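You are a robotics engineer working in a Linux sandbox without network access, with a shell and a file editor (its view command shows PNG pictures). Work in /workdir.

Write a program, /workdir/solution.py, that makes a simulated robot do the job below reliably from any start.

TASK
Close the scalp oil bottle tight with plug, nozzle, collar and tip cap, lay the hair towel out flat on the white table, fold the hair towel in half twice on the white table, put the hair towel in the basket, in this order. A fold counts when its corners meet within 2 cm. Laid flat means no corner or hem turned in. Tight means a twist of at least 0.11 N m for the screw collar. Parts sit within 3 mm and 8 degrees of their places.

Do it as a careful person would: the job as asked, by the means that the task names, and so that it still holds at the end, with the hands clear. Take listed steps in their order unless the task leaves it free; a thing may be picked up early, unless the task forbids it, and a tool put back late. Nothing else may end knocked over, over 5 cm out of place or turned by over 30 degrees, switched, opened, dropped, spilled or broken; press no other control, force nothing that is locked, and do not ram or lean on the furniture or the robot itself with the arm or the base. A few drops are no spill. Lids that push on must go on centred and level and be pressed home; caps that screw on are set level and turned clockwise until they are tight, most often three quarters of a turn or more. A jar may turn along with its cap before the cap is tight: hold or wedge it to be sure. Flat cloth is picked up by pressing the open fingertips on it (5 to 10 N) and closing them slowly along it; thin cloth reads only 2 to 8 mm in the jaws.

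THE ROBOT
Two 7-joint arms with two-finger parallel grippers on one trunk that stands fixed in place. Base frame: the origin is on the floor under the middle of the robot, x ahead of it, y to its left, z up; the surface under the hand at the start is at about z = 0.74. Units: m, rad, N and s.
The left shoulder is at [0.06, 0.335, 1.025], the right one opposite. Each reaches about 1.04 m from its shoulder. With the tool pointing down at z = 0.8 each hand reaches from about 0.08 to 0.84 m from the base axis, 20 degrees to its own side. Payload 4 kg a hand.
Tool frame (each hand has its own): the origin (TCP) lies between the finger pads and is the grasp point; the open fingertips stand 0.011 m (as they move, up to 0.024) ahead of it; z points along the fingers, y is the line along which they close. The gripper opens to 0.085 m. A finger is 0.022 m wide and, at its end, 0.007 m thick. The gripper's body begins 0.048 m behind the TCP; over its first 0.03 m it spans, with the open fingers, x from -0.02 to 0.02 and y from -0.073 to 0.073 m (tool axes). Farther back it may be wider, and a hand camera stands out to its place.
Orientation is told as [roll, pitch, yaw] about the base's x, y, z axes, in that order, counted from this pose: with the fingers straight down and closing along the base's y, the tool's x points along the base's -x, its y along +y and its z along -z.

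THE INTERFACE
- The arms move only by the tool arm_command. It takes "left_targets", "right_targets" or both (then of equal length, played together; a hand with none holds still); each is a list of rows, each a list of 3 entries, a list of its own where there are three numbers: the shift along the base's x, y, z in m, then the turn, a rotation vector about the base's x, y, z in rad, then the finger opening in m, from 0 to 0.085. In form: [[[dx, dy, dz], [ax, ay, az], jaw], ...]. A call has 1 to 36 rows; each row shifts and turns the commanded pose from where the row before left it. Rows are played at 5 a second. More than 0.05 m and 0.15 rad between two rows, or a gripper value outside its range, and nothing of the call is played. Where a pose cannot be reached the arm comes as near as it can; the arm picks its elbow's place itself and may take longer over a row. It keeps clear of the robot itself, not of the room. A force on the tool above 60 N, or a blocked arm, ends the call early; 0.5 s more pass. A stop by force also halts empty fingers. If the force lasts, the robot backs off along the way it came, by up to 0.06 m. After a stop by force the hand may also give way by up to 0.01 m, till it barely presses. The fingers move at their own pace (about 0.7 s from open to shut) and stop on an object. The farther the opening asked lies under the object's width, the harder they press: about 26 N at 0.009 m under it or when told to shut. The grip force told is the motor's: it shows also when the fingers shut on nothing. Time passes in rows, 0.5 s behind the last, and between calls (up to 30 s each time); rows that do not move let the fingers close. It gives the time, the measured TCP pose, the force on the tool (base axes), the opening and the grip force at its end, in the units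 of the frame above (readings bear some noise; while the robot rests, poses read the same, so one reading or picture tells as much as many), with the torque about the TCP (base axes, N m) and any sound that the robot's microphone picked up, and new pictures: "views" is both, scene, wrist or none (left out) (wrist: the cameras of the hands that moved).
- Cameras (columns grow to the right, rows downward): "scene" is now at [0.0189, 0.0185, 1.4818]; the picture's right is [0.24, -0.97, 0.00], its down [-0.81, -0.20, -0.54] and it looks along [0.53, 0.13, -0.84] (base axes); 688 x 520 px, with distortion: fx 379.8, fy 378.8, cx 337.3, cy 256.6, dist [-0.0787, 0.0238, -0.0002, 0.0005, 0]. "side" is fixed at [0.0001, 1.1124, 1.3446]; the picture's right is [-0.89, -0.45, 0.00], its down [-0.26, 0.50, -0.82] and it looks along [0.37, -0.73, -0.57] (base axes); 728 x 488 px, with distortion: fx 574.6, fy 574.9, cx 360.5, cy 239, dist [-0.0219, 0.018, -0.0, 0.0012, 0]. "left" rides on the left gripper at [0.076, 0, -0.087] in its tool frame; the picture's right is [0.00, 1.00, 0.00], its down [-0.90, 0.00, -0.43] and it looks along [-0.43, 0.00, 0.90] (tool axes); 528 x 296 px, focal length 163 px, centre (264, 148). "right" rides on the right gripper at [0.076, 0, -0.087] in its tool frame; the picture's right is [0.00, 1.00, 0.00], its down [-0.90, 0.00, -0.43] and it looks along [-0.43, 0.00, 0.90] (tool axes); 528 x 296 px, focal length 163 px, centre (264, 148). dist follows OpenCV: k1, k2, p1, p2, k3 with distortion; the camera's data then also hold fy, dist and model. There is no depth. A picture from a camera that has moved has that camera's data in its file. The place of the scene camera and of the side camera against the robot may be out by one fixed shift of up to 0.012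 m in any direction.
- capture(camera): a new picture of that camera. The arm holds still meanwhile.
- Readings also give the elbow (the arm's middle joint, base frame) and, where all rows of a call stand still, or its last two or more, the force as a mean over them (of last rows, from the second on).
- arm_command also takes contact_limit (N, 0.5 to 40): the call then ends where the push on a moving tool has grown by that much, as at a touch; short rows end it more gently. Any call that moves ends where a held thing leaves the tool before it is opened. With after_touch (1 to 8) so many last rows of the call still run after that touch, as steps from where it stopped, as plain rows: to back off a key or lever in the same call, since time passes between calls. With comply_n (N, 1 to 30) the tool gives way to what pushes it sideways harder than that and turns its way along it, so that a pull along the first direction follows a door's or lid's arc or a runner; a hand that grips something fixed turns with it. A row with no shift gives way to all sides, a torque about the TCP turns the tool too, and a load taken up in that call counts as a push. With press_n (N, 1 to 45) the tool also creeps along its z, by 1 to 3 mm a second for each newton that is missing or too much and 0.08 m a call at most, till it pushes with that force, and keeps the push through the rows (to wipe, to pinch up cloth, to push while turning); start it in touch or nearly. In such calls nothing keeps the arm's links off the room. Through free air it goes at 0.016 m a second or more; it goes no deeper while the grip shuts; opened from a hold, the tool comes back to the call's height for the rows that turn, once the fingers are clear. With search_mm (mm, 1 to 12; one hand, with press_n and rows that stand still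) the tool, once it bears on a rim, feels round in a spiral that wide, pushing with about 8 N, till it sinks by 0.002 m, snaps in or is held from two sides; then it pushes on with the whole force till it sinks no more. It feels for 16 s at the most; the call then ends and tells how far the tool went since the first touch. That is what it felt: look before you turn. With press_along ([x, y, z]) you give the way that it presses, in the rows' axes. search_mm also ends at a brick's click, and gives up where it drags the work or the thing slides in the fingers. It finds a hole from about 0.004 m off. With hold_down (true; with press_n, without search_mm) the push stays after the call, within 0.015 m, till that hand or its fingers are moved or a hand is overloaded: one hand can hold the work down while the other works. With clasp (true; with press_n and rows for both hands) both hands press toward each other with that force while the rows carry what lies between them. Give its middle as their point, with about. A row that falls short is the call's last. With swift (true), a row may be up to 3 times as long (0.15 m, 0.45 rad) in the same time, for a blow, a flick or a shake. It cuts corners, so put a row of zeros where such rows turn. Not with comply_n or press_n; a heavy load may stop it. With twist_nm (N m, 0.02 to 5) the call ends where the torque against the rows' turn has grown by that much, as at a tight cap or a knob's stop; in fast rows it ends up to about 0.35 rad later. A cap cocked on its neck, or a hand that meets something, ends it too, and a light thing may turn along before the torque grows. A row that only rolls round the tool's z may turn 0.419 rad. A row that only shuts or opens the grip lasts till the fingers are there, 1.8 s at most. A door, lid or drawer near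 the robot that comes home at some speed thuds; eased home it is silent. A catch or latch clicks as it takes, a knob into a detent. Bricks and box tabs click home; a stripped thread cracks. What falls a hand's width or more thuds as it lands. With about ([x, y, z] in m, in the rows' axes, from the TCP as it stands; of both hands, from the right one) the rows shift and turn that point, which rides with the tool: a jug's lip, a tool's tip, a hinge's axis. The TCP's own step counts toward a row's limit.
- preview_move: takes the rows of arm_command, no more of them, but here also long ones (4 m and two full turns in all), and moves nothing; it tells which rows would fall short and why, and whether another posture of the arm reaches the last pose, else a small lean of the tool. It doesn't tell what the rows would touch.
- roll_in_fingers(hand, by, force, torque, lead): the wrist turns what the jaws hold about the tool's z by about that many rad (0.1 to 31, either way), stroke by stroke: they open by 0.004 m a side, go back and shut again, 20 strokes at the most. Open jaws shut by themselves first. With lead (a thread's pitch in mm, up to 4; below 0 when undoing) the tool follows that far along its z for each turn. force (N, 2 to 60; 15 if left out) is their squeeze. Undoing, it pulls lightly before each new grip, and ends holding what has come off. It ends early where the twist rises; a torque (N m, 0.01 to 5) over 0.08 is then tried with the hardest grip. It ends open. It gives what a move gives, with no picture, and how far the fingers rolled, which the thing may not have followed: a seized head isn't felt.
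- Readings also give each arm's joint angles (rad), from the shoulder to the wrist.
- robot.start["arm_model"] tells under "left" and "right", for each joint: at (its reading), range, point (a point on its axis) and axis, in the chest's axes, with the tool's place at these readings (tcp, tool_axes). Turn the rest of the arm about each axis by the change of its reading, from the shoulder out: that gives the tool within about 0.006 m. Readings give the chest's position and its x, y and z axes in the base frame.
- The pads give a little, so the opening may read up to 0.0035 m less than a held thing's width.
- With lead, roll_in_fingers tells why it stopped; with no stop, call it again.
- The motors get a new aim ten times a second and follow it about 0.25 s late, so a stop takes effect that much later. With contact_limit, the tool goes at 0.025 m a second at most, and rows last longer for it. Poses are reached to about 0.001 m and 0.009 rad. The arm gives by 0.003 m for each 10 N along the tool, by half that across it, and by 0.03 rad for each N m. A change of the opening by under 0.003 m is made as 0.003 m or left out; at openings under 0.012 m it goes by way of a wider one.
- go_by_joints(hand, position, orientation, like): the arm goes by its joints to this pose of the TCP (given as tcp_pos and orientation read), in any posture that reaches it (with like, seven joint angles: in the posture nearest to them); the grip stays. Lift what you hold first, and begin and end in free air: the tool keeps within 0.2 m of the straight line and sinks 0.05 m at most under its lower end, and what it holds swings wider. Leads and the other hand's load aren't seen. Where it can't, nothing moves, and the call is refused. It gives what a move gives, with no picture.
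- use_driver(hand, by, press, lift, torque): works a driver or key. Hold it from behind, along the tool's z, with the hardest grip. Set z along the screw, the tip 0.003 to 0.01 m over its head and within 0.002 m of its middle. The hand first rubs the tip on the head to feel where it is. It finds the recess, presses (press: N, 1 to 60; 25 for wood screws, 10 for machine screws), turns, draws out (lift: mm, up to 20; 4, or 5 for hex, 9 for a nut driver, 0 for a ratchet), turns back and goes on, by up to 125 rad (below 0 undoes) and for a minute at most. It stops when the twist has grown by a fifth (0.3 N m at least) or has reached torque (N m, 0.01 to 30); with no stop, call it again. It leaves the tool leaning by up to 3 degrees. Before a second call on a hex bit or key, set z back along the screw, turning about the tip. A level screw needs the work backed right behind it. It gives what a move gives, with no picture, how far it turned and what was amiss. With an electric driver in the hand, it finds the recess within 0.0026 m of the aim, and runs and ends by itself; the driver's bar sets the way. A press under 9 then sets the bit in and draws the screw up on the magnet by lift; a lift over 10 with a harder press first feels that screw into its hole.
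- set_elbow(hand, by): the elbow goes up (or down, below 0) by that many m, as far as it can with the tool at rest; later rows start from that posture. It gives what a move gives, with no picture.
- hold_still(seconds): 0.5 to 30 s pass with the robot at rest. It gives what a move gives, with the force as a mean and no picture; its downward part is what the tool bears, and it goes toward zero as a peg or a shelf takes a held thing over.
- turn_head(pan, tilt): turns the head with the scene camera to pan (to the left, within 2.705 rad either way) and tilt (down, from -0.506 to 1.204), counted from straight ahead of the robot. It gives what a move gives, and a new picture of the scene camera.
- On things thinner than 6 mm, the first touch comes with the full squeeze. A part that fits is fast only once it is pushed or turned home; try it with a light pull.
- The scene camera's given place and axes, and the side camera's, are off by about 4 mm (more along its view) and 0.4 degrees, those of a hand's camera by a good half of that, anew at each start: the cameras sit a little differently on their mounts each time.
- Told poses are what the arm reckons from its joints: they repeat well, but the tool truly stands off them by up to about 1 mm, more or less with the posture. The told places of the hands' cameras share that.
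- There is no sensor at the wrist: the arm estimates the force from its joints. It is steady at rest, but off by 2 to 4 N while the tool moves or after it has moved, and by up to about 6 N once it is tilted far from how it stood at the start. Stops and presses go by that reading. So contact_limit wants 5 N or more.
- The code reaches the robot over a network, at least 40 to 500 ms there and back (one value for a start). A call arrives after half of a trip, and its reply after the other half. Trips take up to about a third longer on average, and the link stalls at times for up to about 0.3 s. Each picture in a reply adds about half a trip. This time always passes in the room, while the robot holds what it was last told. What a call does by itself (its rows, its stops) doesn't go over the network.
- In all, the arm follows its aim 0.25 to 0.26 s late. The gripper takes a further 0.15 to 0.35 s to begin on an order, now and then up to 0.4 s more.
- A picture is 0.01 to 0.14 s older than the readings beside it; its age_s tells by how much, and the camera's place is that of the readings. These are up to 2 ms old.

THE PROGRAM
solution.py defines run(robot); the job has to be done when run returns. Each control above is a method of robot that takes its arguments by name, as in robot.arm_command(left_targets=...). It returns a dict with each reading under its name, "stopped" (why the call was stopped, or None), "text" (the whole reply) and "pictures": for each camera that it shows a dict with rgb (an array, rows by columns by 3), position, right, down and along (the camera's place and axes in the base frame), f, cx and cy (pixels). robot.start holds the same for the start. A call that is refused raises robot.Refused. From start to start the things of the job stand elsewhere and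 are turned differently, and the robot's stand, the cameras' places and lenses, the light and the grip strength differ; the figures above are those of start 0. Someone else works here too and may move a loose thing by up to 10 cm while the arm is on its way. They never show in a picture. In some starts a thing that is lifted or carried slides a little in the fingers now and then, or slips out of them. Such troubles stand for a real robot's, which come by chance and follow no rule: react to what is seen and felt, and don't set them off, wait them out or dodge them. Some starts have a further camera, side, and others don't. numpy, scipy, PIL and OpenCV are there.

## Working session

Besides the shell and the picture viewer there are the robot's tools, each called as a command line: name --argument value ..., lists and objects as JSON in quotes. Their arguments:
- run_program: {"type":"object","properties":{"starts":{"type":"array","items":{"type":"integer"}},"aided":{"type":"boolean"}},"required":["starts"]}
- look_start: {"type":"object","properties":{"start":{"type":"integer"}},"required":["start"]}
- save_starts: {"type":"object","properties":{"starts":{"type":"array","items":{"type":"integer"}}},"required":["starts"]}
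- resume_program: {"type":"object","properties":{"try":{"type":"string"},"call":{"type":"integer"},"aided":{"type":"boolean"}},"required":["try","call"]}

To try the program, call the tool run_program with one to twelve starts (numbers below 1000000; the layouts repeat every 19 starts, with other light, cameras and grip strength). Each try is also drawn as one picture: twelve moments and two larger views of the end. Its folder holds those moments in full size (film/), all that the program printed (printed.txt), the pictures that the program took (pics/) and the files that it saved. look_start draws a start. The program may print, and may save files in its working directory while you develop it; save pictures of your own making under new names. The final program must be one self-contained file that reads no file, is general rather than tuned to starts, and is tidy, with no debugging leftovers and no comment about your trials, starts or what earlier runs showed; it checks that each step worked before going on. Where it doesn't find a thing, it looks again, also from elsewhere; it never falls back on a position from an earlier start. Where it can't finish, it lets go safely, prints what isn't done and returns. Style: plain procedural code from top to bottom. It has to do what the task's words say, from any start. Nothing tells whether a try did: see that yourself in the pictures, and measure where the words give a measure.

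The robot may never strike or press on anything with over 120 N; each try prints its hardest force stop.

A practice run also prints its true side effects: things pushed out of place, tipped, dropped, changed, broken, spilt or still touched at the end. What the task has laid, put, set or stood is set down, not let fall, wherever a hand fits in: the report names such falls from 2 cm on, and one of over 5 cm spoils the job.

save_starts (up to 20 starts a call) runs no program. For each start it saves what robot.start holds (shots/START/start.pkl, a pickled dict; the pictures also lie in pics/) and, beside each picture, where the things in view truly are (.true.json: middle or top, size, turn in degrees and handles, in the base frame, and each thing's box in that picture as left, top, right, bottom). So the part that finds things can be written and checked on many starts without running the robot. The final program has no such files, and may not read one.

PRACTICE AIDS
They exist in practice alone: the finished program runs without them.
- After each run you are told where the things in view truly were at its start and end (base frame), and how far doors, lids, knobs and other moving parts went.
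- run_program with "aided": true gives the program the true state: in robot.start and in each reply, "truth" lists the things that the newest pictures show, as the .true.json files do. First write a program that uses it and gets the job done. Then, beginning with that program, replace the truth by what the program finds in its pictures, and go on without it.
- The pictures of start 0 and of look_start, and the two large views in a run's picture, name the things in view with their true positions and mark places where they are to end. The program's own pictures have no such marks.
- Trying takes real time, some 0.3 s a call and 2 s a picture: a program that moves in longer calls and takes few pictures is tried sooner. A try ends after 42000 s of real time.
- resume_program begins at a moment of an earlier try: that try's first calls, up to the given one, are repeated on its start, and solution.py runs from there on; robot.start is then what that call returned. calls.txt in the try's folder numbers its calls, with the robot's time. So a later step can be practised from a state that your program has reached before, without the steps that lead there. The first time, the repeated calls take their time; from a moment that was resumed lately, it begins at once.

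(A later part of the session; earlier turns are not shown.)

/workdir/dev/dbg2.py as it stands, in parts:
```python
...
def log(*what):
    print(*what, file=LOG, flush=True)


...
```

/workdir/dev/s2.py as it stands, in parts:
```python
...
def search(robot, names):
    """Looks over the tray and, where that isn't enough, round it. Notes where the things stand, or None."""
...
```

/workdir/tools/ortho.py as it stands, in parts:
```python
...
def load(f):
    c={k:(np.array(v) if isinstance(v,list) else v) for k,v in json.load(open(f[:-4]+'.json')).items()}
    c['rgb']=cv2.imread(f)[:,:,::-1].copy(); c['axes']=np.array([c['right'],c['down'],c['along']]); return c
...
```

```bash
cd /workdir; python3 tools/t36.py 058
```

```text
111 0 T D N? L FLAT@165 o2103 D1[223,298,221,306],0043 D2[23,152,226,154],0111 
     F1 L[-4,12] R[-3,13] 
     F2 w6.8 z[-6,-9] land w5.6 tcp[21,-25] -> x[-3,-4,-7] y[10,5,-8] z[3,9,16,20] =18 ST[0.0, 19.5] 
     S37 w15.2 z[-27,-26,-17,-4] land w12.4 z[-28,-27,-18,-3] -> x[10,11,2] y[11,9,-9] z[7,10,17,23] =22   dx[13,15,9] dy[1,4,-1] 
     S48 w11.6 z[-25,12,15,22] land w10.8 z[-24,14,16,21] -> x[9,10,3] y[14,9,-10] z[7,10,18,24] =25   dx[-1,-1,1] dy[3,0,-1] 
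     S37 w11.6 z[-25,13,20,26] land w10.8 z[-24,17,21,26] -> x[8,11,7] y[17,14,-7] z[7,10,18,24] =24   dx[-1,1,4] dy[3,5,3]
112 1 T D STOP N? L FLAT@183 o2103 D1[226,297,218,312],0076 D2[235,153,216,15,],0095 
     F1 L[-1,18] R[-7,23] 
     F2 w7.2 z[-6,-22] land w6.7 tcp[21,-17] -> x[1,2,9] y[18,13,14] z[3,3,17,31] =18 ST[4.0, 5.5] 
     S48 w13.1 z[-27,-26,-17,30] land w12.0 z[-23,-26,-17,28] -> x[7,8,4] y[20,19,19] z[7,7,15,30] =21   dx[6,6,-5] dy[2,6,5] 
     S37 w13.6 z[-24,-24,4,37] land w12.5 z[-23,-22,7,34] -> x[8,10,11] y[28,22,22] z[7,7,13,30] =29   dx[1,2,7] dy[8,3,3] 
     S48 w13.1 z[-24,-24,-16,28] land w11.5 z[-23,-23,-15,26] -> x[18,13,13] y[27,23,24] z[7,7,12,28] =32   dx[10,3,2] dy[-1,1,2]
113 2 T D N? L FLAT@162 o2103 D1[223,297,221,305],0061 D2[232,149,221,157],0071 
     F1 L[-3,14] R[-4,13] 
     F2 w8.4 z[-6,-14] land w5.9 tcp[22,-20] -> x[-3,-4,3] y[14,13,-4] z[3,8,14,21] =19 ST[11.0, 21.0] 
     S37 w16.1 z[-25,-22,-12,25] land w14.1 z[-26,-21,-11,26] -> x[4,4,2] y[12,12,-4] z[7,10,16,24] =16   dx[7,8,-1] dy[-2,-1,0] 
     S48 w14.7 z[-24,-20,-15,20] land w13.2 z[-24,-19,-13,20] -> x[8,10,7] y[13,13,-2] z[7,10,16,25] =16   dx[4,6,5] dy[1,1,2] 
     S37 w14.3 z[-24,-21,11,26] land w13.2 z[-25,-20,20,25] -> x[5,11,9] y[14,16,0] z[7,8,15,25] =19   dx[-3,1,2] dy[1,3,2]
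114 1 T D N? STOP L FLAT@168 o2103 D1[226,298,222,308],008 D2[227,148,221,156],0059 
     F1 L[-3,11] R[-5,14] 
     F2 w7.4 z[-6,-10] land w5.1 tcp[25,-24] -> x[-1,-2,9] y[11,11,-6] z[3,10,16,21] =20 ST[12.0, 22.0] 
     S48 w13.7 z[-25,-24,-9,19] land w12.5 z[-24,-23,-7,18] -> x[-2,-1,1] y[14,15,-5] z[7,8,15,26] =20   dx[-1,1,-8] dy[3,4,1] 
     S37 w14.8 z[-24,-18,-4,28] land w13.3 z[-23,-17,0,27] -> x[1,5,3] y[16,14,-5] z[7,9,16,25] =21   dx[3,6,2] dy[2,-1,0] 
     S48 w12.5 z[-22,-23,-7,21] land w11.7 z[-21,-22,-6,20] -> x[2,7,4] y[16,13,-6] z[7,9,16,25] =22   dx[1,2,1] dy[0,-1,-1]
115 3 T D N? L N FLAT@215 o2103 D1[226,298,221,308],008 D2[232,151,221,157],0081 CAP STOP 
     F1 L[-4,17] R[-5,16] 
     F2 w6.4 z[-6,-8] land w5.2 tcp[18,-19] -> x[-4,-7,-1] y[16,8,0] z[3,9,16,21] =16 ST[8.0, 17.5] 
     S48 w10.8 z[-27,-17,-6,20] land w9.6 z[-28,-16,-6,19] -> x[-4,-6,-4] y[15,6,-5] z[7,11,18,25] =20   dx[0,1,-3] dy[-1,-2,-5] 
     S37 w14.9 z[-25,-20,-16,29] land w12.4 z[-27,-19,-14,31] -> x[0,0,-3] y[20,11,-6] z[7,7,18,25] =26   dx[4,6,1] dy[5,5,-1] 
     S48 w12.8 z[-23,-23,-9,18]
116 3 T D N? L FLAT@173 o2103 D1[222,295,218,302],005 D2[232,152,224,152],0079 
     F1 L[-1,10] R[0,15] 
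     F2 w6.4 z[-5,-22] land w5.6 tcp[26,-25] -> x[-2,-2,1] y[11,7,0] z[3,9,16,27] =11 ST[-0.0, 9.5] 
     S48 w11.2 z[-25,-24,17,30] land w10.0 z[-25,-23,19,29] -> x[2,-1,-2] y[13,9,-2] z[7,10,17,31] =16   dx[4,1,-3] dy[2,2,-2] 
     S37 w35.2 z[-29,-26,0,6] land w36.0 z[-45,-29,-5,3] -> x[-1,0,6] y[17,23,14] z[7,20,43,54] =23   dx[-3,1,8] dy[4,14,16] 
     S48 w28.8 z[-25,0,26,32] land w11.6 z[-34,-4,22,29] -> x[-1,56,76] y[30,11,-18] z[17,66,48,36] =91   dx[0,56,70] dy[13,-12,-32]
117 3 T D STOP N? L FLAT@179 o2103 D1[225,297,219,308],0061 D2[23,151,224,158],0068 STOP 
     F1 L[-3,15] R[-5,15] 
     F2 w7.9 z[-6,-6] land w4.8 tcp[20,-23] -> x[-3,-2,2] y[14,10,-1] z[3,10,16,22] =16 ST[1.5, 17.0] 
     S48 w12.5 z[-24,-23,-8,22] land w11.5 z[-24,-23,-7,23] -> x[4,6,5] y[14,11,-4] z[7,10,17,27] =18   dx[7,8,3] dy[0,1,-3] 
     S37 w13.2 z[-24,-21,24,25] land w12.5 z[-24,-20,26,25] -> x[5,7,7] y[16,14,-3] z[7,7,17,27] =19   dx[1,1,2] dy[2,3,1] 
     S48 w12.7 z[-22,-23,2,18] land w12.0 z[-22,-23,4,16] -> x[8,12,11] y[17,14,-3] z[7,8,16,27] =20   dx[3,5,4] dy[1,0,0]
118 1 T D N? L N L FLAT@257 o2103 D1[223,299,221,304],004 D2[234,156,229,151],0082 CAP 
     F1 L[-2,10] R[-2,14] 
     F2 w9.5 z[-3,-7] land w6.6 tcp[22,-23] -> x[-1,-4,-1] y[12,15,13] z[3,9,15,23] =16 ST[2.0, 3.5] 
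     S48 w14.0 z[-24,-18,-5,7] land w11.9 z[-25,-17,-4,6] -> x[-2,-6,-8] y[12,13,10] z[7,11,16,22] =14   dx[-1,-2,-7] dy[0,-2,-3] 
     S37 w14.3 z[-25,-21,-13,-7] land w12.3 z[-23,-18,-11,-5] -> x[-10,-12,-13] y[14,12,7] z[7,7,13,20] =17   dx[-8,-6,-5] dy[2,-1,-3]
119 2 T D N? L FLAT@166 o2103 D1[223,296,218,306],0062 D2[231,152,221,157],0066 
     F1 L[-2,12] R[-4,13] 
     F2 w5.9 z[-5,-10] land w5.3 tcp[23,-33] -> x[-1,-1,7] y[10,9,3] z[3,9,15,21] =11 ST[7.0, 13.5] 
     S37 w12.3 z[-27,-23,-3,29] land w11.2 z[-28,-27,-5,25] -> x[9,9,8] y[13,15,4] z[7,7,13,23] =17   dx[10,10,1] dy[3,6,1] 
     S48 w12.0 z[-22,-20,0,21] land w10.9 z[-22,-20,1,21] -> x[7,11,11] y[17,18,5] z[7,7,13,24] =21   dx[-2,2,3] dy[4,3,1] 
     S37 w12.3 z[-25,-19,10,24] land w11.5 z[-24,-19,16,24] -> x[6,13,13] y[18,23,9] z[7,7,12,23] =26   dx[-1,2,2] dy[1,5,4]
120 0 T D N? L FLAT@187 o2103 D1[22,297,222,302],0041 D2[231,147,221,156],0069 
     F1 L[-6,8] R[7,11] 
     F2 w6.3 z[-3,-12] land w4.8 tcp[19,-27] -> x[-6,-1,3] y[8,10,-8] z[3,9,15,21] =18 ST[8.5, 21.5] 
     S37 w13.7 z[-23,-25,31,30] land w12.9 z[-23,-23,32,30] -> x[-2,5,3] y[8,14,-6] z[7,13,18,26] =20   dx[4,6,0] dy[0,4,2] 
     S48 w12.6 z[-22,-23,22,20] land w11.5 z[-22,-23,26,19] -> x[1,11,11] y[9,14,-8] z[7,11,17,26] =22   dx[3,6,8] dy[1,0,-2] 
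     S37 w13.7 z[-23,-20,21,22] land w12.6 z[-23,-20,24,21] -> x[4,12,11] y[9,15,-7] z[7,7,18,26] =22   dx[3,1,0] dy[0,1,1]
121 0 T D N? L FLAT@192 o2103 D1[225,298,219,304],006 D2[227,15,222,156],0065 CAP STOP 
     F1 L[-1,12] R[-4,14] 
     F2 w7.2 z[-8,-9] land w5.5 tcp[25,-21] -> x[-2,-1,9] y[13,10,-2] z[3,9,15,21] =19 ST[13.0, 18.5] 
     S37 w12.5 z[-22,-16,-11,23] land w11.6 z[-26,-18,-11,23] -> x[-4,-4,-4] y[11,12,-3] z[7,11,17,25] =15   dx[-2,-3,-13] dy[-2,2,-1] 
     S48 w12.8 z[-24,-16,-12,21] land w11.6 z[-24,-15,-11,22] -> x[1,1,1] y[12,12,-3] z[7,12,18,25] =15   dx[5,5,5] dy[1,0,0] 
     S37 w15.9 z[-23,-18,-9,29]
122 2 T D N? L FLAT@196 o2103 D1[224,296,22,308],007 D2[228,152,22,156],0065 
     F1 L[-5,14] R[-6,14] 
     F2 w7.5 z[-5,-7] land w5.1 tcp[25,-20] -> x[-4,-4,9] y[14,6,1] z[3,7,17,22] =18 ST[12.0, 18.0] 
     S37 w14.7 z[-25,-21,-12,24] land w12.9 z[-26,-23,-13,23] -> x[2,3,4] y[15,9,-1] z[7,11,20,26] =16   dx[6,7,-5] dy[1,3,-2] 
     S48 w12.9 z[-24,-24,20,20] land w11.7 z[-23,-24,22,19] -> x[3,6,7] y[14,10,-3] z[7,9,20,26] =17   dx[1,3,3] dy[-1,1,-2] 
     S37 w13.2 z[-24,-18,23,25] land w12.3 z[-23,-17,25,24] -> x[4,9,11] y[18,18,3] z[7,7,19,26] =20   dx[1,3,4] dy[4,8,6]
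```

```bash
cd /workdir && cat > tools/t38.py <<'E'
import sys,re,glob,json,numpy as np
rows=[]
for run in sys.argv[1:]:
  for d in sorted(glob.glob('runs/%s_start*'%run),key=lambda s:int(s.split('start')[1])):
    try: L=open(d+'/log.txt').read().split('\n')
    except: continue
    last=order=None; r={}; rnd=0
    for i,l in enumerate(L):
        m=re.search(r'(look \d+|PINCHED|LANDED|LEFT|carried)(?: (\w+) tcp (\[.*?\]) w ([\d.]+))? [\d.]+ (\[\[.*?\]\])',l)
        if m: last=np.array(json.loads(m.group(5)))
        if l.startswith('FLAT') and last is not None:
            mid=last.mean(0); key=[(p[1]>mid[1],p[0]>mid[0]) for p in last]; rnd+=1
            order=[key.index(k) for k in ((True,True),(True,False),(False,False),(False,True))]; r=dict(run=run,s=int(d.split('start')[1]),o=''.join(map(str,order)),rnd=rnd)
        if order is None: continue
        c=last[order]
        if l.startswith('FOLD1'): r.update(L=(c[1]-c[0])[1],R=(c[2]-c[3])[1],Lx=(c[1]-c[0])[0],Rx=(c[2]-c[3])[0],W=c[0,1]-c[3,1],c1=c.copy())
        if l.startswith('pinched') and 'L' in r and 'wp' not in r and ' l [' in l: r['wpl']=float(re.search(r' w ([\d.]+)',l).group(1))*1000
        if l.startswith('carry') and 'wp' in r and 'aim' not in r:
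            ws=re.findall(r'\], ([\d.]+), \[',l); r['wl'],r['wr']=[float(w)*1000 for w in ws[:2]]
        if l.startswith('AIM') and 'wp' in r: r['aim']=1
        if m and m.group(1)=='carried' and 'wp' in r: r['cz']=c[2:,2]-865
        if m and m.group(2)=='F2':
            t=np.array(json.loads(m.group(3))); w=float(m.group(4))*1000
            if m.group(1)=='PINCHED': r.update(wp=w,z=c[2:,2]-t[2],gy=t[1]-r['c1'][3,1],gx=t[0]-r['c1'][3,0],pl=(c[2:]-t).round().astype(int).tolist())
            if m.group(1)=='LANDED': r.update(w=w,ty=t[1]-c[0,1],tx=t[0]-c[0,0],ll=(c[2:]-t).round().astype(int).tolist())
            if m.group(1)=='LEFT' and 'aim' in r:
                r.update(y=(c-c[0])[1:,1],x=(c-c[0])[1:,0],zz=c[:,2]-740); rows.append(r); r=dict()
import pickle; pickle.dump(rows,open('/tmp/rows.pkl','wb'))
for r in sorted(rows,key=lambda r:r['wr']):
    print(r['run'],r['s'],r['o'],r['rnd'],'L%d R%d W%d'%(r['L'],r['R'],r['W']),'wp%.1f wr%.1f wl%.1f'%(r['wp'],r['wr'],r['wl']),'g',int(r['gx']),int(r['gy']),'t',int(r['tx']),int(r['ty']),'y',r['y'],'x',r['x'],'rel',(r['y'][1:]-r['ty']).astype(int),str(r['ll']).replace(' ',''))
E
python3 tools/t38.py 052 053 054 057 058
```

```text
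052 65 1230 1 L12 R16 W294 wp7.1 wr4.8 wl7.6 g 31 36 t 25 -27 y [ 11  14 -14] x [1 1 4] rel [41 13] [[-23,0,0],[-25,1,-23]]
057 100 2103 1 L6 R12 W295 wp6.8 wr4.8 wl6.8 g 29 41 t 27 -27 y [ 7 13 -3] x [-1  0  7] rel [40 24] [[-26,3,-7],[-20,1,-13]]
057 102 2103 1 L10 R12 W294 wp6.4 wr4.8 wl14.0 g 31 39 t 24 -28 y [ 9  8 -8] x [-3 -3  2] rel [36 20] [[-25,1,-4],[-22,-2,-8]]
057 106 2103 1 L16 R18 W294 wp7.6 wr4.8 wl7.2 g 26 36 t 27 -16 y [16  9  4] x [-2  0 13] rel [25 20] [[-27,3,-6],[-17,0,-9]]
057 110 2103 1 L12 R14 W294 wp6.7 wr4.8 wl6.5 g 29 38 t 28 -26 y [12 13 -2] x [2 7 9] rel [39 24] [[-26,4,-5],[-19,2,-12]]
058 117 2103 1 L15 R15 W294 wp7.9 wr4.8 wl6.7 g 23 37 t 20 -23 y [14 10 -1] x [-3 -2  2] rel [33 22] [[-24,2,-6],[-14,-1,-6]]
058 120 2103 1 L8 R11 W293 wp6.3 wr4.8 wl11.1 g 25 38 t 19 -27 y [ 8 10 -8] x [-6 -1  3] rel [37 19] [[-19,2,-4],[-18,0,-12]]
054 91 2103 1 L9 R15 W296 wp6.7 wr4.9 wl5.7 g 28 38 t 29 -25 y [ 9  6 -2] x [-1  4 13] rel [31 23] [[-25,2,-8],[-19,1,-14]]
053 79 2103 1 L9 R12 W292 wp6.4 wr5.1 wl6.7 g 28 39 t 29 -24 y [10 11 -4] x [ 2 -1 10] rel [35 20] [[-29,3,-4],[-20,-1,-9]]
053 86 2103 1 L11 R14 W295 wp6.5 wr5.1 wl5.7 g 27 41 t 28 -19 y [12 14 10] x [0 1 9] rel [33 29] [[-25,2,-7],[-14,-3,-23]]
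057 101 2103 1 L12 R15 W295 wp7.3 wr5.1 wl6.7 g 29 40 t 26 -22 y [12  7  2] x [-1  7  4] rel [29 24] [[-23,3,-5],[-14,-3,-24]]
057 109 2103 1 L11 R15 W295 wp6.7 wr5.1 wl7.0 g 29 40 t 23 -25 y [12  8 -2] x [-1 -1 -2] rel [33 23] [[-25,3,-9],[-12,-1,-25]]
058 114 2103 1 L11 R14 W295 wp7.4 wr5.1 wl6.6 g 26 38 t 25 -24 y [11 11 -6] x [-1 -2  9] rel [35 18] [[-26,3,-6],[-19,0,-9]]
058 122 2103 1 L14 R14 W294 wp7.5 wr5.1 wl6.9 g 25 36 t 25 -20 y [14  6  1] x [-4 -4  9] rel [26 21] [[-26,2,-6],[-17,-2,-7]]
052 60 2103 1 L14 R15 W292 wp7.1 wr5.2 wl7.1 g 24 37 t 31 -17 y [15 13  3] x [2 6 7] rel [30 20] [[-23,3,-6],[-19,0,-4]]
052 61 2103 1 L11 R14 W295 wp6.8 wr5.2 wl6.4 g 25 37 t 26 -27 y [12  5 -5] x [-2  1 -2] rel [32 22] [[-25,3,-6],[-21,0,-7]]
053 84 2103 1 L15 R15 W292 wp6.0 wr5.2 wl6.8 g 26 40 t 28 -22 y [14 16  0] x [-2  1 13] rel [38 22] [[-28,5,-6],[-17,0,-10]]
054 92 2103 1 L11 R13 W294 wp7.6 wr5.2 wl12.8 g 27 38 t 26 -26 y [ 8  8 -7] x [-1  4 -1] rel [34 19] [[-26,3,-7],[-25,-2,-8]]
058 115 2103 1 L17 R16 W292 wp6.4 wr5.2 wl6.4 g 23 37 t 18 -19 y [16  8  0] x [-4 -7 -1] rel [27 19] [[-23,0,-6],[-11,-1,-8]]
052 57 2103 1 L15 R17 W293 wp7.3 wr5.3 wl6.7 g 28 41 t 30 -23 y [14  8  2] x [ 0  3 14] rel [31 25] [[-27,3,-6],[-19,-2,-8]]
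052 67 2103 1 L3 R6 W295 wp5.5 wr5.3 wl13.6 g 29 41 t 23 -31 y [  3  11 -14] x [ -6  -2 -11] rel [42 17] [[-25,-2,11],[-30,-7,-3]]
053 82 2103 1 L12 R15 W294 wp5.9 wr5.3 wl6.9 g 26 40 t 31 -25 y [12 14 -3] x [ 3  9 19] rel [39 22] [[-26,4,-5],[-16,1,-11]]
054 98 2103 1 L16 R14 W291 wp7.5 wr5.3 wl6.5 g 25 38 t 29 -22 y [14 10 -3] x [ 0  5 15] rel [32 19] [[-24,3,-7],[-17,-1,-11]]
058 119 2103 1 L12 R13 W293 wp5.9 wr5.3 wl6.7 g 27 40 t 23 -33 y [10  9  3] x [-1 -1  7] rel [42 36] [[-27,3,-8],[-19,1,-12]]
052 72 2103 1 L14 R14 W292 wp6.8 wr5.5 wl6.8 g 25 37 t 28 -32 y [14  7  1] x [2 3 9] rel [39 33] [[-26,5,-7],[-19,1,-5]]
058 113 2103 1 L14 R13 W291 wp8.4 wr5.5 wl6.8 g 27 37 t 22 -20 y [14 13 -4] x [-3 -4  3] rel [33 16] [[-27,2,-6],[-20,-1,-13]]
058 121 2103 1 L12 R14 W293 wp7.2 wr5.5 wl6.7 g 24 38 t 25 -21 y [13 10 -2] x [-2 -1  9] rel [31 19] [[-24,3,-8],[-17,0,-8]]
053 80 3012 2 L10 R14 W296 wp8.0 wr5.6 wl7.2 g 26 38 t 27 -19 y [10 14 -8] x [-1  6 10] rel [33 11] [[-21,0,-1],[-21,0,-24]]
053 81 2103 1 L10 R12 W293 wp6.0 wr5.6 wl6.9 g 26 41 t 28 -20 y [ 9 23 13] x [-1  7 10] rel [43 33] [[-26,5,-6],[-22,1,-9]]
053 83 2103 1 L11 R15 W296 wp7.2 wr5.6 wl6.7 g 24 39 t 27 -21 y [11  8 -1] x [-2  2 10] rel [29 20] [[-26,3,-6],[-18,-1,-8]]
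053 85 0321 2 L18 R19 W293 wp6.8 wr5.6 wl7.2 g 25 36 t 26 -14 y [18  8  7] x [ 2 -1 14] rel [22 21] [[-27,3,-7],[-16,0,-10]]
054 94 2103 1 L12 R14 W294 wp6.8 wr5.6 wl14.4 g 29 41 t 27 -24 y [12  8 -3] x [-2  0  5] rel [32 21] [[-27,3,-5],[-22,-1,-8]]
058 111 2103 1 L12 R13 W294 wp6.8 wr5.6 wl6.8 g 28 39 t 21 -25 y [10  5 -8] x [-3 -4 -7] rel [30 17] [[-26,2,-6],[-22,-2,-9]]
058 116 2103 1 L10 R15 W295 wp6.4 wr5.6 wl8.8 g 30 40 t 26 -25 y [11  7  0] x [-2 -2  1] rel [32 25] [[-26,3,-6],[-15,-4,-22]]
054 87 2103 1 L14 R13 W292 wp7.2 wr5.7 wl6.9 g 26 37 t 27 -22 y [13  9 -4] x [-2  2  0] rel [31 18] [[-25,3,-8],[-21,0,-7]]
057 108 2103 1 L15 R17 W294 wp6.5 wr5.7 wl6.7 g 27 38 t 26 -17 y [15 11  8] x [2 6 4] rel [28 25] [[-23,4,-9],[-18,0,-7]]
053 77 2103 1 L15 R14 W292 wp6.4 wr5.9 wl6.7 g 25 39 t 30 -20 y [15 13  4] x [0 2 8] rel [33 24] [[-29,3,-5],[-20,-1,-5]]
054 89 2103 1 L13 R18 W293 wp7.0 wr5.9 wl6.2 g 28 37 t 29 -22 y [11  5  2] x [1 2 6] rel [27 24] [[-26,2,-6],[-20,-1,-2]]
054 90 2103 1 L12 R13 W294 wp8.1 wr5.9 wl6.3 g 27 37 t 22 -26 y [12  8 -2] x [ 0 -2 -4] rel [34 24] [[-24,4,-8],[-22,1,-10]]
054 96 2103 1 L14 R14 W293 wp8.4 wr5.9 wl14.3 g 30 37 t 30 -22 y [13 13 -2] x [0 3 3] rel [35 20] [[-27,2,-5],[-24,-2,-8]]
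052 74 2103 1 L9 R11 W293 wp6.0 wr6.0 wl6.7 g 26 40 t 22 -30 y [ 8  7 -9] x [-4 -1 -1] rel [37 21] [[-27,3,-5],[-12,0,-25]]
053 76 2103 1 L14 R13 W292 wp8.4 wr6.0 wl7.6 g 24 37 t 28 -22 y [14 13  0] x [ 0  3 15] rel [35 22] [[-26,4,-6],[-17,0,-10]]
053 76 0321 2 L14 R20 W296 wp6.8 wr6.0 wl7.2 g 25 38 t 23 -17 y [14  9  6] x [1 1 0] rel [26 23] [[-24,3,-6],[-12,0,0]]
053 85 2103 1 L14 R13 W291 wp10.0 wr6.0 wl7.5 g 26 36 t 28 -21 y [15 13 -1] x [-1  3 12] rel [34 20] [[-26,5,-7],[-17,1,-11]]
054 88 2103 1 L14 R13 W293 wp7.6 wr6.0 wl13.2 g 27 38 t 23 -25 y [13  4 -9] x [-3  0 -2] rel [29 16] [[-24,3,-7],[-14,-3,-24]]
057 99 2103 1 L10 R15 W297 wp7.1 wr6.0 wl7.1 g 28 38 t 26 -25 y [11  5 -3] x [-2  3  2] rel [30 22] [[-25,3,-6],[-15,-2,-22]]
057 105 2103 1 L14 R16 W293 wp7.6 wr6.0 wl6.8 g 28 39 t 28 -22 y [14 10  6] x [2 0 6] rel [32 28] [[-25,4,-5],[-22,-1,-3]]
053 80 2103 1 L12 R13 W293 wp7.7 wr6.1 wl7.7 g 26 39 t 30 -24 y [10  9 -7] x [ 1  1 13] rel [33 17] [[-30,3,-6],[-21,-1,-15]]
054 93 2103 1 L8 R11 W294 wp6.7 wr6.1 wl9.9 g 30 38 t 27 -22 y [ 8 18 14] x [-3  4  7] rel [40 36] [[-25,1,-3],[-18,-1,-22]]
057 107 2103 1 L13 R12 W291 wp6.4 wr6.1 wl13.1 g 29 40 t 24 -22 y [14 17 10] x [-2  3  6] rel [39 32] [[-24,2,-3],[-14,-3,-23]]
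052 69 2103 1 L7 R10 W296 wp7.6 wr6.4 wl6.4 g 25 38 t 26 -31 y [ 7 10  2] x [-2  1  3] rel [41 33] [[-27,1,2],[-21,-1,-24]]
053 86 2103 2 L12 R16 W297 wp8.1 wr6.5 wl6.7 g 26 41 t 29 -13 y [13 19 17] x [0 2 8] rel [32 30] [[-27,1,-8],[-16,-2,-7]]
057 103 1230 2 L7 R16 W295 wp8.6 wr6.6 wl6.2 g 32 37 t 27 -23 y [ 8 18 10] x [-1  0 -1] rel [41 33] [[-22,2,8],[-27,-3,-22]]
058 118 2103 1 L10 R14 W298 wp9.5 wr6.6 wl7.3 g 27 39 t 22 -23 y [12 15 13] x [-1 -4 -1] rel [38 36] [[-28,3,-4],[-13,-3,-7]]
053 83 0321 2 L10 R13 W296 wp9.6 wr6.7 wl6.7 g 29 40 t 24 -20 y [12 20 16] x [-2 -7 -3] rel [40 36] [[-30,4,4],[-26,-6,-23]]
054 95 2103 1 L7 R11 W294 wp8.4 wr6.7 wl10.7 g 29 38 t 24 -26 y [ 9 14 10] x [-4 -3 -2] rel [40 36] [[-29,1,0],[-15,-5,-8]]
058 112 2103 1 L18 R23 W294 wp7.2 wr6.7 wl6.7 g 23 39 t 21 -17 y [18 13 14] x [1 2 9] rel [30 31] [[-23,6,-9],[-12,3,-23]]
052 58 2103 1 L10 R11 W293 wp7.5 wr6.8 wl6.5 g 24 36 t 26 -28 y [11 12  7] x [-3  0  5] rel [40 35] [[-27,1,-2],[-14,-2,-12]]
052 66 2103 1 L3 R11 W296 wp6.8 wr6.8 wl6.5 g 27 39 t 22 -22 y [ 4 26 18] x [-6 -1 -1] rel [48 40] [[-28,4,3],[-15,-2,-8]]
052 70 3012 1 L6 R10 W295 wp6.8 wr6.8 wl8.7 g 27 38 t 25 -37 y [ 6 12 -6] x [-1  1 -1] rel [49 31] [[-25,-1,7],[-24,-3,-26]]
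054 97 2103 1 L8 R13 W295 wp8.4 wr6.8 wl14.3 g 27 38 t 29 -29 y [ 8 12  4] x [0 8 5] rel [41 33] [[-22,1,-2],[-6,-2,-6]]
053 82 2103 2 L9 R14 W296 wp8.9 wr6.9 wl6.9 g 24 39 t 27 -14 y [12 18 19] x [2 2 5] rel [32 33] [[-27,2,-8],[-6,-2,-2]]
053 77 0321 2 L14 R16 W294 wp9.5 wr7.3 wl6.4 g 25 37 t 25 -22 y [14 18 14] x [-3  0  3] rel [40 36] [[-26,2,-6],[-17,-2,-12]]
053 75 0321 2 L13 R13 W292 wp10.9 wr7.7 wl7.7 g 29 36 t 25 -20 y [12 20 17] x [-1 -2  0] rel [40 37] [[-29,2,3],[-13,-5,-8]]
057 104 2103 1 L5 R12 W294 wp10.8 wr10.4 wl12.4 g 27 38 t 24 -26 y [  5   7 -14] x [-7 -2 -4] rel [33 12] [[-26,-4,-9],[-21,-3,-14]]
```

```bash
cd /workdir && ls dev; for r in 042 043 044 045 046 047 048 049 050 051; do d=$(ls -d runs/${r}_*); echo "== $d"; awk '/^def start_id/{f=1} f' $d/solution.py | grep -n "V\.update\|V\[\"\|pinch2" | cut -c1-260 | head -6; done
```

```text
b0.py
b1.py
b2.py
b3.py
b4.py
base.py
base_029.py
cal.py
cl.py
dbg.py
dbg2.py
e1.py
e2.py
e3.py
e4.py
e5.py
e5lib.py
e6.py
e7.py
e7lib.py
e8.py
find.py
ids.py
r1.py
r2.py
r3.py
rb.py
rf.py
rr.py
rt.py
ru.py
rv.py
rw.py
s1.py
s2.py
s3.py
s4.py
s5.py
see.py
solution_054.py
towel.py
towel_029.py
towel_old.py
x1.py
x2.py
x3.py
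x4.py
x5.py
x6.py
== runs/042_start23
11:    b = np.array(V["basket"])
19:        c = c[V["order"]]
38:V.update(basket=(0.495, -0.138), order=[2, 1, 0, 3])
58:        V["n"] = V.get("n", 0) + 1
59:        snap(robot, "1carry%d" % V["n"])
== runs/043_start23
11:    b = np.array(V["basket"])
19:        c = c[V["order"]]
38:V.update(basket=(0.495, -0.138), order=[2, 1, 0, 3])
42:    return np.array(truth("hair towel")["own_corners"])[V["order"]]
== runs/044_start23
11:    b = np.array(V["basket"])
19:        c = c[V["order"]]
38:V.update(basket=(0.495, -0.138), order=[2, 1, 0, 3])
42:    return np.array(truth("hair towel")["own_corners"])[V["order"]]
== runs/045_start23
11:    b = np.array(V["basket"])
19:        c = c[V["order"]]
38:V.update(basket=(0.495, -0.138), order=[2, 1, 0, 3])
42:    c = np.array(truth("hair towel")["own_corners"])[V["order"]]
== runs/046_start23
11:    b = np.array(V["basket"])
19:        c = c[V["order"]]
38:V.update(basket=(0.495, -0.138), order=[2, 1, 0, 3])
45:    c = np.array(truth("hair towel")["own_corners"])[V["order"]] * 1000 - [0, 0, 740]
== runs/047_start23
11:    b = np.array(V["basket"])
19:        c = c[V["order"]]
38:V.update(basket=(0.495, -0.138), order=[2, 1, 0, 3])
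45:    c = np.array(truth("hair towel")["own_corners"])[V["order"]] * 1000
== runs/048_start23
11:    b = np.array(V["basket"])
19:        c = c[V["order"]]
38:V.update(basket=(0.495, -0.138), order=[2, 1, 0, 3])
44:    c = np.array(truth("hair towel")["own_corners"])[V["order"]] * 1000
58:    print(V["pinch2"], V["depth2"], V["off2"])
62:V.update(pinch2=(0.06, 11, 0.034, 0.06), depth2=0.014, off2=0.045)
== runs/049_start23
11:    b = np.array(V["basket"])
19:        c = c[V["order"]]
38:V.update(basket=(0.495, -0.138), order=[2, 1, 0, 3])
44:    c = np.array(truth("hair towel")["own_corners"])[V["order"]] * 1000
58:    print(V["pinch2"], V["depth2"], V["off2"])
62:V.update(pinch2=(0.084, 11, 0.028, 0.04), depth2=0.03, off2=0.072)
== runs/050_start23
11:    b = np.array(V["basket"])
19:        c = c[V["order"]]
38:V.update(basket=(0.495, -0.138), order=[2, 1, 0, 3])
44:    c = np.array(truth("hair towel")["own_corners"])[V["order"]] * 1000
58:    print(V["pinch2"], V["depth2"], V["off2"])
62:V.update(pinch2=(0.07, 25, 0.031, 0.03), depth2=0.021, off2=0.056)
== runs/051_start23
11:    b = np.array(V["basket"])
19:        c = c[V["order"]]
38:V.update(basket=(0.495, -0.138), order=[2, 1, 0, 3])
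44:    c = np.array(truth("hair towel")["own_corners"])[V["order"]] * 1000
67:    print(V["pinch2"], V["depth2"], V["off2"])
73:V.update(pinch2=(0.06, 11, 0.034, 0.06), depth2=0.014, off2=0.024, land2=((0.06,0.1),(0.03,0.07),(0.008,0.052),(0,0.043)), land4=((0.155,0.06),(0.178,0.042)))
```

```bash
cd /workdir && python3 - <<'E'
import pickle,numpy as np
R=pickle.load(open('/tmp/rows.pkl','rb'))
for r in sorted(R,key=lambda r:r['y'][2]-r['ty']):
    if r['o'] in('2103','0321'): print(r['run'],r['s'],r['rnd'],'R%d'%r['R'],'rel',(r['y'][1:]-r['ty']).astype(int),'wp%.1f wr%.1f'%(r['wp'],r['wr']),'g',int(r['gx']),int(r['gy']),str(r['pl']).replace(' ',''),'x4-x3',r['x'][2]-r['x'][1],'z4',r['zz'][3])
E
```

```text
057 104 1 R12 rel [33 12] wp10.8 wr10.4 g 27 38 [[-25,-5,-10],[-19,-4,-16]] x4-x3 -2 z4 27
054 88 1 R13 rel [29 16] wp7.6 wr6.0 g 27 38 [[-25,6,-7],[-14,-3,-25]] x4-x3 -2 z4 27
058 113 1 R13 rel [33 16] wp8.4 wr5.5 g 27 37 [[-27,5,-6],[-20,-1,-14]] x4-x3 7 z4 21
052 67 1 R6 rel [42 17] wp5.5 wr5.3 g 29 41 [[-25,-2,10],[-30,-6,-8]] x4-x3 -9 z4 19
053 80 1 R13 rel [33 17] wp7.7 wr6.1 g 26 39 [[-30,8,-6],[-21,-1,-16]] x4-x3 12 z4 22
058 111 1 R13 rel [30 17] wp6.8 wr5.6 g 28 39 [[-27,4,-6],[-23,-1,-9]] x4-x3 -3 z4 20
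054 87 1 R13 rel [31 18] wp7.2 wr5.7 g 26 37 [[-25,6,-8],[-21,0,-8]] x4-x3 -2 z4 21
058 114 1 R14 rel [35 18] wp7.4 wr5.1 g 26 38 [[-27,6,-6],[-19,0,-10]] x4-x3 11 z4 21
054 92 1 R13 rel [34 19] wp7.6 wr5.2 g 27 38 [[-27,6,-7],[-26,-1,-9]] x4-x3 -5 z4 24
054 98 1 R14 rel [32 19] wp7.5 wr5.3 g 25 38 [[-27,6,-6],[-17,0,-11]] x4-x3 10 z4 21
058 115 1 R16 rel [27 19] wp6.4 wr5.2 g 23 37 [[-24,1,-6],[-12,-1,-8]] x4-x3 6 z4 21
058 120 1 R11 rel [37 19] wp6.3 wr4.8 g 25 38 [[-20,3,-3],[-18,-1,-12]] x4-x3 4 z4 21
058 121 1 R14 rel [31 19] wp7.2 wr5.5 g 24 38 [[-24,6,-8],[-16,0,-9]] x4-x3 10 z4 21
052 60 1 R15 rel [30 20] wp7.1 wr5.2 g 24 37 [[-24,4,-6],[-19,-1,-5]] x4-x3 1 z4 22
053 79 1 R12 rel [35 20] wp6.4 wr5.1 g 28 39 [[-29,8,-4],[-20,0,-9]] x4-x3 11 z4 22
053 83 1 R15 rel [29 20] wp7.2 wr5.6 g 24 39 [[-27,6,-5],[-18,0,-8]] x4-x3 8 z4 23
053 85 1 R13 rel [34 20] wp10.0 wr6.0 g 26 36 [[-27,8,-7],[-17,0,-11]] x4-x3 9 z4 21
054 96 1 R14 rel [35 20] wp8.4 wr5.9 g 30 37 [[-26,5,-5],[-23,-1,-8]] x4-x3 0 z4 21
057 102 1 R12 rel [36 20] wp6.4 wr4.8 g 31 39 [[-26,4,-3],[-23,0,-8]] x4-x3 5 z4 23
057 106 1 R18 rel [25 20] wp7.6 wr4.8 g 26 36 [[-27,4,-6],[-18,-1,-11]] x4-x3 13 z4 25
052 74 1 R11 rel [37 21] wp6.0 wr6.0 g 26 40 [[-28,2,-4],[-14,-1,-23]] x4-x3 0 z4 30
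053 85 2 R19 rel [22 21] wp6.8 wr5.6 g 25 36 [[-27,4,-7],[-16,0,-10]] x4-x3 15 z4 27
054 94 1 R14 rel [32 21] wp6.8 wr5.6 g 29 41 [[-27,5,-4],[-21,0,-8]] x4-x3 5 z4 21
058 122 1 R14 rel [26 21] wp7.5 wr5.1 g 25 36 [[-27,6,-5],[-16,-2,-7]] x4-x3 13 z4 22
052 61 1 R14 rel [32 22] wp6.8 wr5.2 g 25 37 [[-25,5,-6],[-21,0,-8]] x4-x3 -3 z4 21
053 76 1 R13 rel [35 22] wp8.4 wr6.0 g 24 37 [[-28,7,-4],[-18,-1,-10]] x4-x3 12 z4 21
053 82 1 R15 rel [39 22] wp5.9 wr5.3 g 26 40 [[-26,6,-5],[-16,1,-11]] x4-x3 10 z4 21
053 84 1 R15 rel [38 22] wp6.0 wr5.2 g 26 40 [[-28,6,-5],[-17,-1,-10]] x4-x3 12 z4 21
057 99 1 R15 rel [30 22] wp7.1 wr6.0 g 28 38 [[-25,5,-7],[-14,-2,-23]] x4-x3 -1 z4 27
058 117 1 R15 rel [33 22] wp7.9 wr4.8 g 23 37 [[-24,3,-6],[-14,-2,-6]] x4-x3 4 z4 22
053 76 2 R20 rel [26 23] wp6.8 wr6.0 g 25 38 [[-23,4,-5],[-11,-2,0]] x4-x3 -1 z4 26
054 91 1 R15 rel [31 23] wp6.7 wr4.9 g 28 38 [[-25,1,-5],[-20,-2,-11]] x4-x3 9 z4 24
057 109 1 R15 rel [33 23] wp6.7 wr5.1 g 29 40 [[-26,4,-7],[-14,-4,-25]] x4-x3 -1 z4 26
053 77 1 R14 rel [33 24] wp6.4 wr5.9 g 25 39 [[-28,4,-5],[-19,-1,-6]] x4-x3 6 z4 21
054 89 1 R18 rel [27 24] wp7.0 wr5.9 g 28 37 [[-26,0,-7],[-20,-3,-2]] x4-x3 4 z4 22
054 90 1 R13 rel [34 24] wp8.1 wr5.9 g 27 37 [[-26,6,-6],[-23,-1,-8]] x4-x3 -2 z4 21
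057 100 1 R12 rel [40 24] wp6.8 wr4.8 g 29 41 [[-27,4,-4],[-21,0,-9]] x4-x3 7 z4 21
057 101 1 R15 rel [29 24] wp7.3 wr5.1 g 29 40 [[-23,5,-5],[-15,-2,-25]] x4-x3 -3 z4 30
057 110 1 R14 rel [39 24] wp6.7 wr4.8 g 29 38 [[-27,4,-5],[-20,0,-11]] x4-x3 2 z4 23
052 57 1 R17 rel [31 25] wp7.3 wr5.3 g 28 41 [[-28,8,-5],[-19,-2,-8]] x4-x3 11 z4 21
057 108 1 R17 rel [28 25] wp6.5 wr5.7 g 27 38 [[-25,3,-10],[-19,-1,-7]] x4-x3 -2 z4 23
058 116 1 R15 rel [32 25] wp6.4 wr5.6 g 30 40 [[-25,5,-5],[-14,-3,-22]] x4-x3 3 z4 27
057 105 1 R16 rel [32 28] wp7.6 wr6.0 g 28 39 [[-26,7,-5],[-22,-1,-4]] x4-x3 6 z4 21
053 86 1 R14 rel [33 29] wp6.5 wr5.1 g 27 41 [[-25,4,-8],[-14,-3,-23]] x4-x3 8 z4 28
053 86 2 R16 rel [32 30] wp8.1 wr6.5 g 26 41 [[-27,5,-7],[-16,-2,-8]] x4-x3 6 z4 20
058 112 1 R23 rel [30 31] wp7.2 wr6.7 g 23 39 [[-26,4,-6],[-15,-1,-22]] x4-x3 7 z4 31
057 107 1 R12 rel [39 32] wp6.4 wr6.1 g 29 40 [[-24,3,-3],[-14,-2,-22]] x4-x3 3 z4 28
052 69 1 R10 rel [41 33] wp7.6 wr6.4 g 25 38 [[-27,4,3],[-21,0,-25]] x4-x3 2 z4 27
052 72 1 R14 rel [39 33] wp6.8 wr5.5 g 25 37 [[-26,3,-6],[-18,-2,-5]] x4-x3 6 z4 22
053 81 1 R12 rel [43 33] wp6.0 wr5.6 g 26 41 [[-28,3,-4],[-22,-2,-6]] x4-x3 3 z4 20
053 82 2 R14 rel [32 33] wp8.9 wr6.9 g 24 39 [[-27,9,-8],[-6,-2,-3]] x4-x3 3 z4 18
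054 97 1 R13 rel [41 33] wp8.4 wr6.8 g 27 38 [[-23,4,-3],[-7,-2,-7]] x4-x3 -3 z4 23
052 58 1 R11 rel [40 35] wp7.5 wr6.8 g 24 36 [[-27,3,-3],[-14,-1,-11]] x4-x3 5 z4 22
053 77 2 R16 rel [40 36] wp9.5 wr7.3 g 25 37 [[-26,7,-5],[-17,-1,-13]] x4-x3 3 z4 20
053 83 2 R13 rel [40 36] wp9.6 wr6.7 g 29 40 [[-31,4,-1],[-26,-4,-28]] x4-x3 4 z4 28
054 93 1 R11 rel [40 36] wp6.7 wr6.1 g 30 38 [[-26,2,-1],[-20,-2,-20]] x4-x3 3 z4 26
054 95 1 R11 rel [40 36] wp8.4 wr6.7 g 29 38 [[-28,6,1],[-14,-5,-7]] x4-x3 1 z4 22
058 118 1 R14 rel [38 36] wp9.5 wr6.6 g 27 39 [[-27,8,-3],[-13,-3,-7]] x4-x3 3 z4 23
058 119 1 R13 rel [42 36] wp5.9 wr5.3 g 27 40 [[-27,2,-5],[-19,-2,-10]] x4-x3 8 z4 21
053 75 2 R13 rel [40 37] wp10.9 wr7.7 g 29 36 [[-30,4,-1],[-13,-5,-8]] x4-x3 2 z4 30
052 66 1 R11 rel [48 40] wp6.8 wr6.8 g 27 39 [[-28,3,3],[-14,-2,-8]] x4-x3 0 z4 19
```

```bash
cd /workdir && cat > tools/t39.py <<'E'
import sys,re,glob,json,numpy as np,cv2
# right-camera pictures at PINCHED / look station / LANDED / LEFT of fold 2
out=[]
for name in sys.argv[1:]:
    d='runs/'+name; L=open(d+'/log.txt').read()
    T=[np.array(json.loads(m))/1000 for m in re.findall(r'(?:PINCHED|LANDED|LEFT) F2 tcp (\[.*?\])',L)[:3]]
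    P=[(f,json.load(open(f))) for f in sorted(glob.glob(d+'/pics/*_right.json'))]
    row=[]
    for t in T:
        f=min(P,key=lambda p:abs(np.linalg.norm(np.array(p[1].get('position') or p[1].get('pos'))-t-[-.076,0,.087])))[0]
        im=cv2.imread(f.replace('.json','.png'))[20:230,120:420]
        im=cv2.resize(im,None,fx=1.8,fy=1.8,interpolation=cv2.INTER_CUBIC)
        cv2.putText(im,name,(4,14),0,.5,(0,0,255),1); row.append(im)
    out.append(np.hstack(row))
cv2.imwrite('v/a.png',np.vstack(out))
E
python3 tools/t39.py 058_start113 058_start117 058_start118 058_start119
```

```text
(no output)
```

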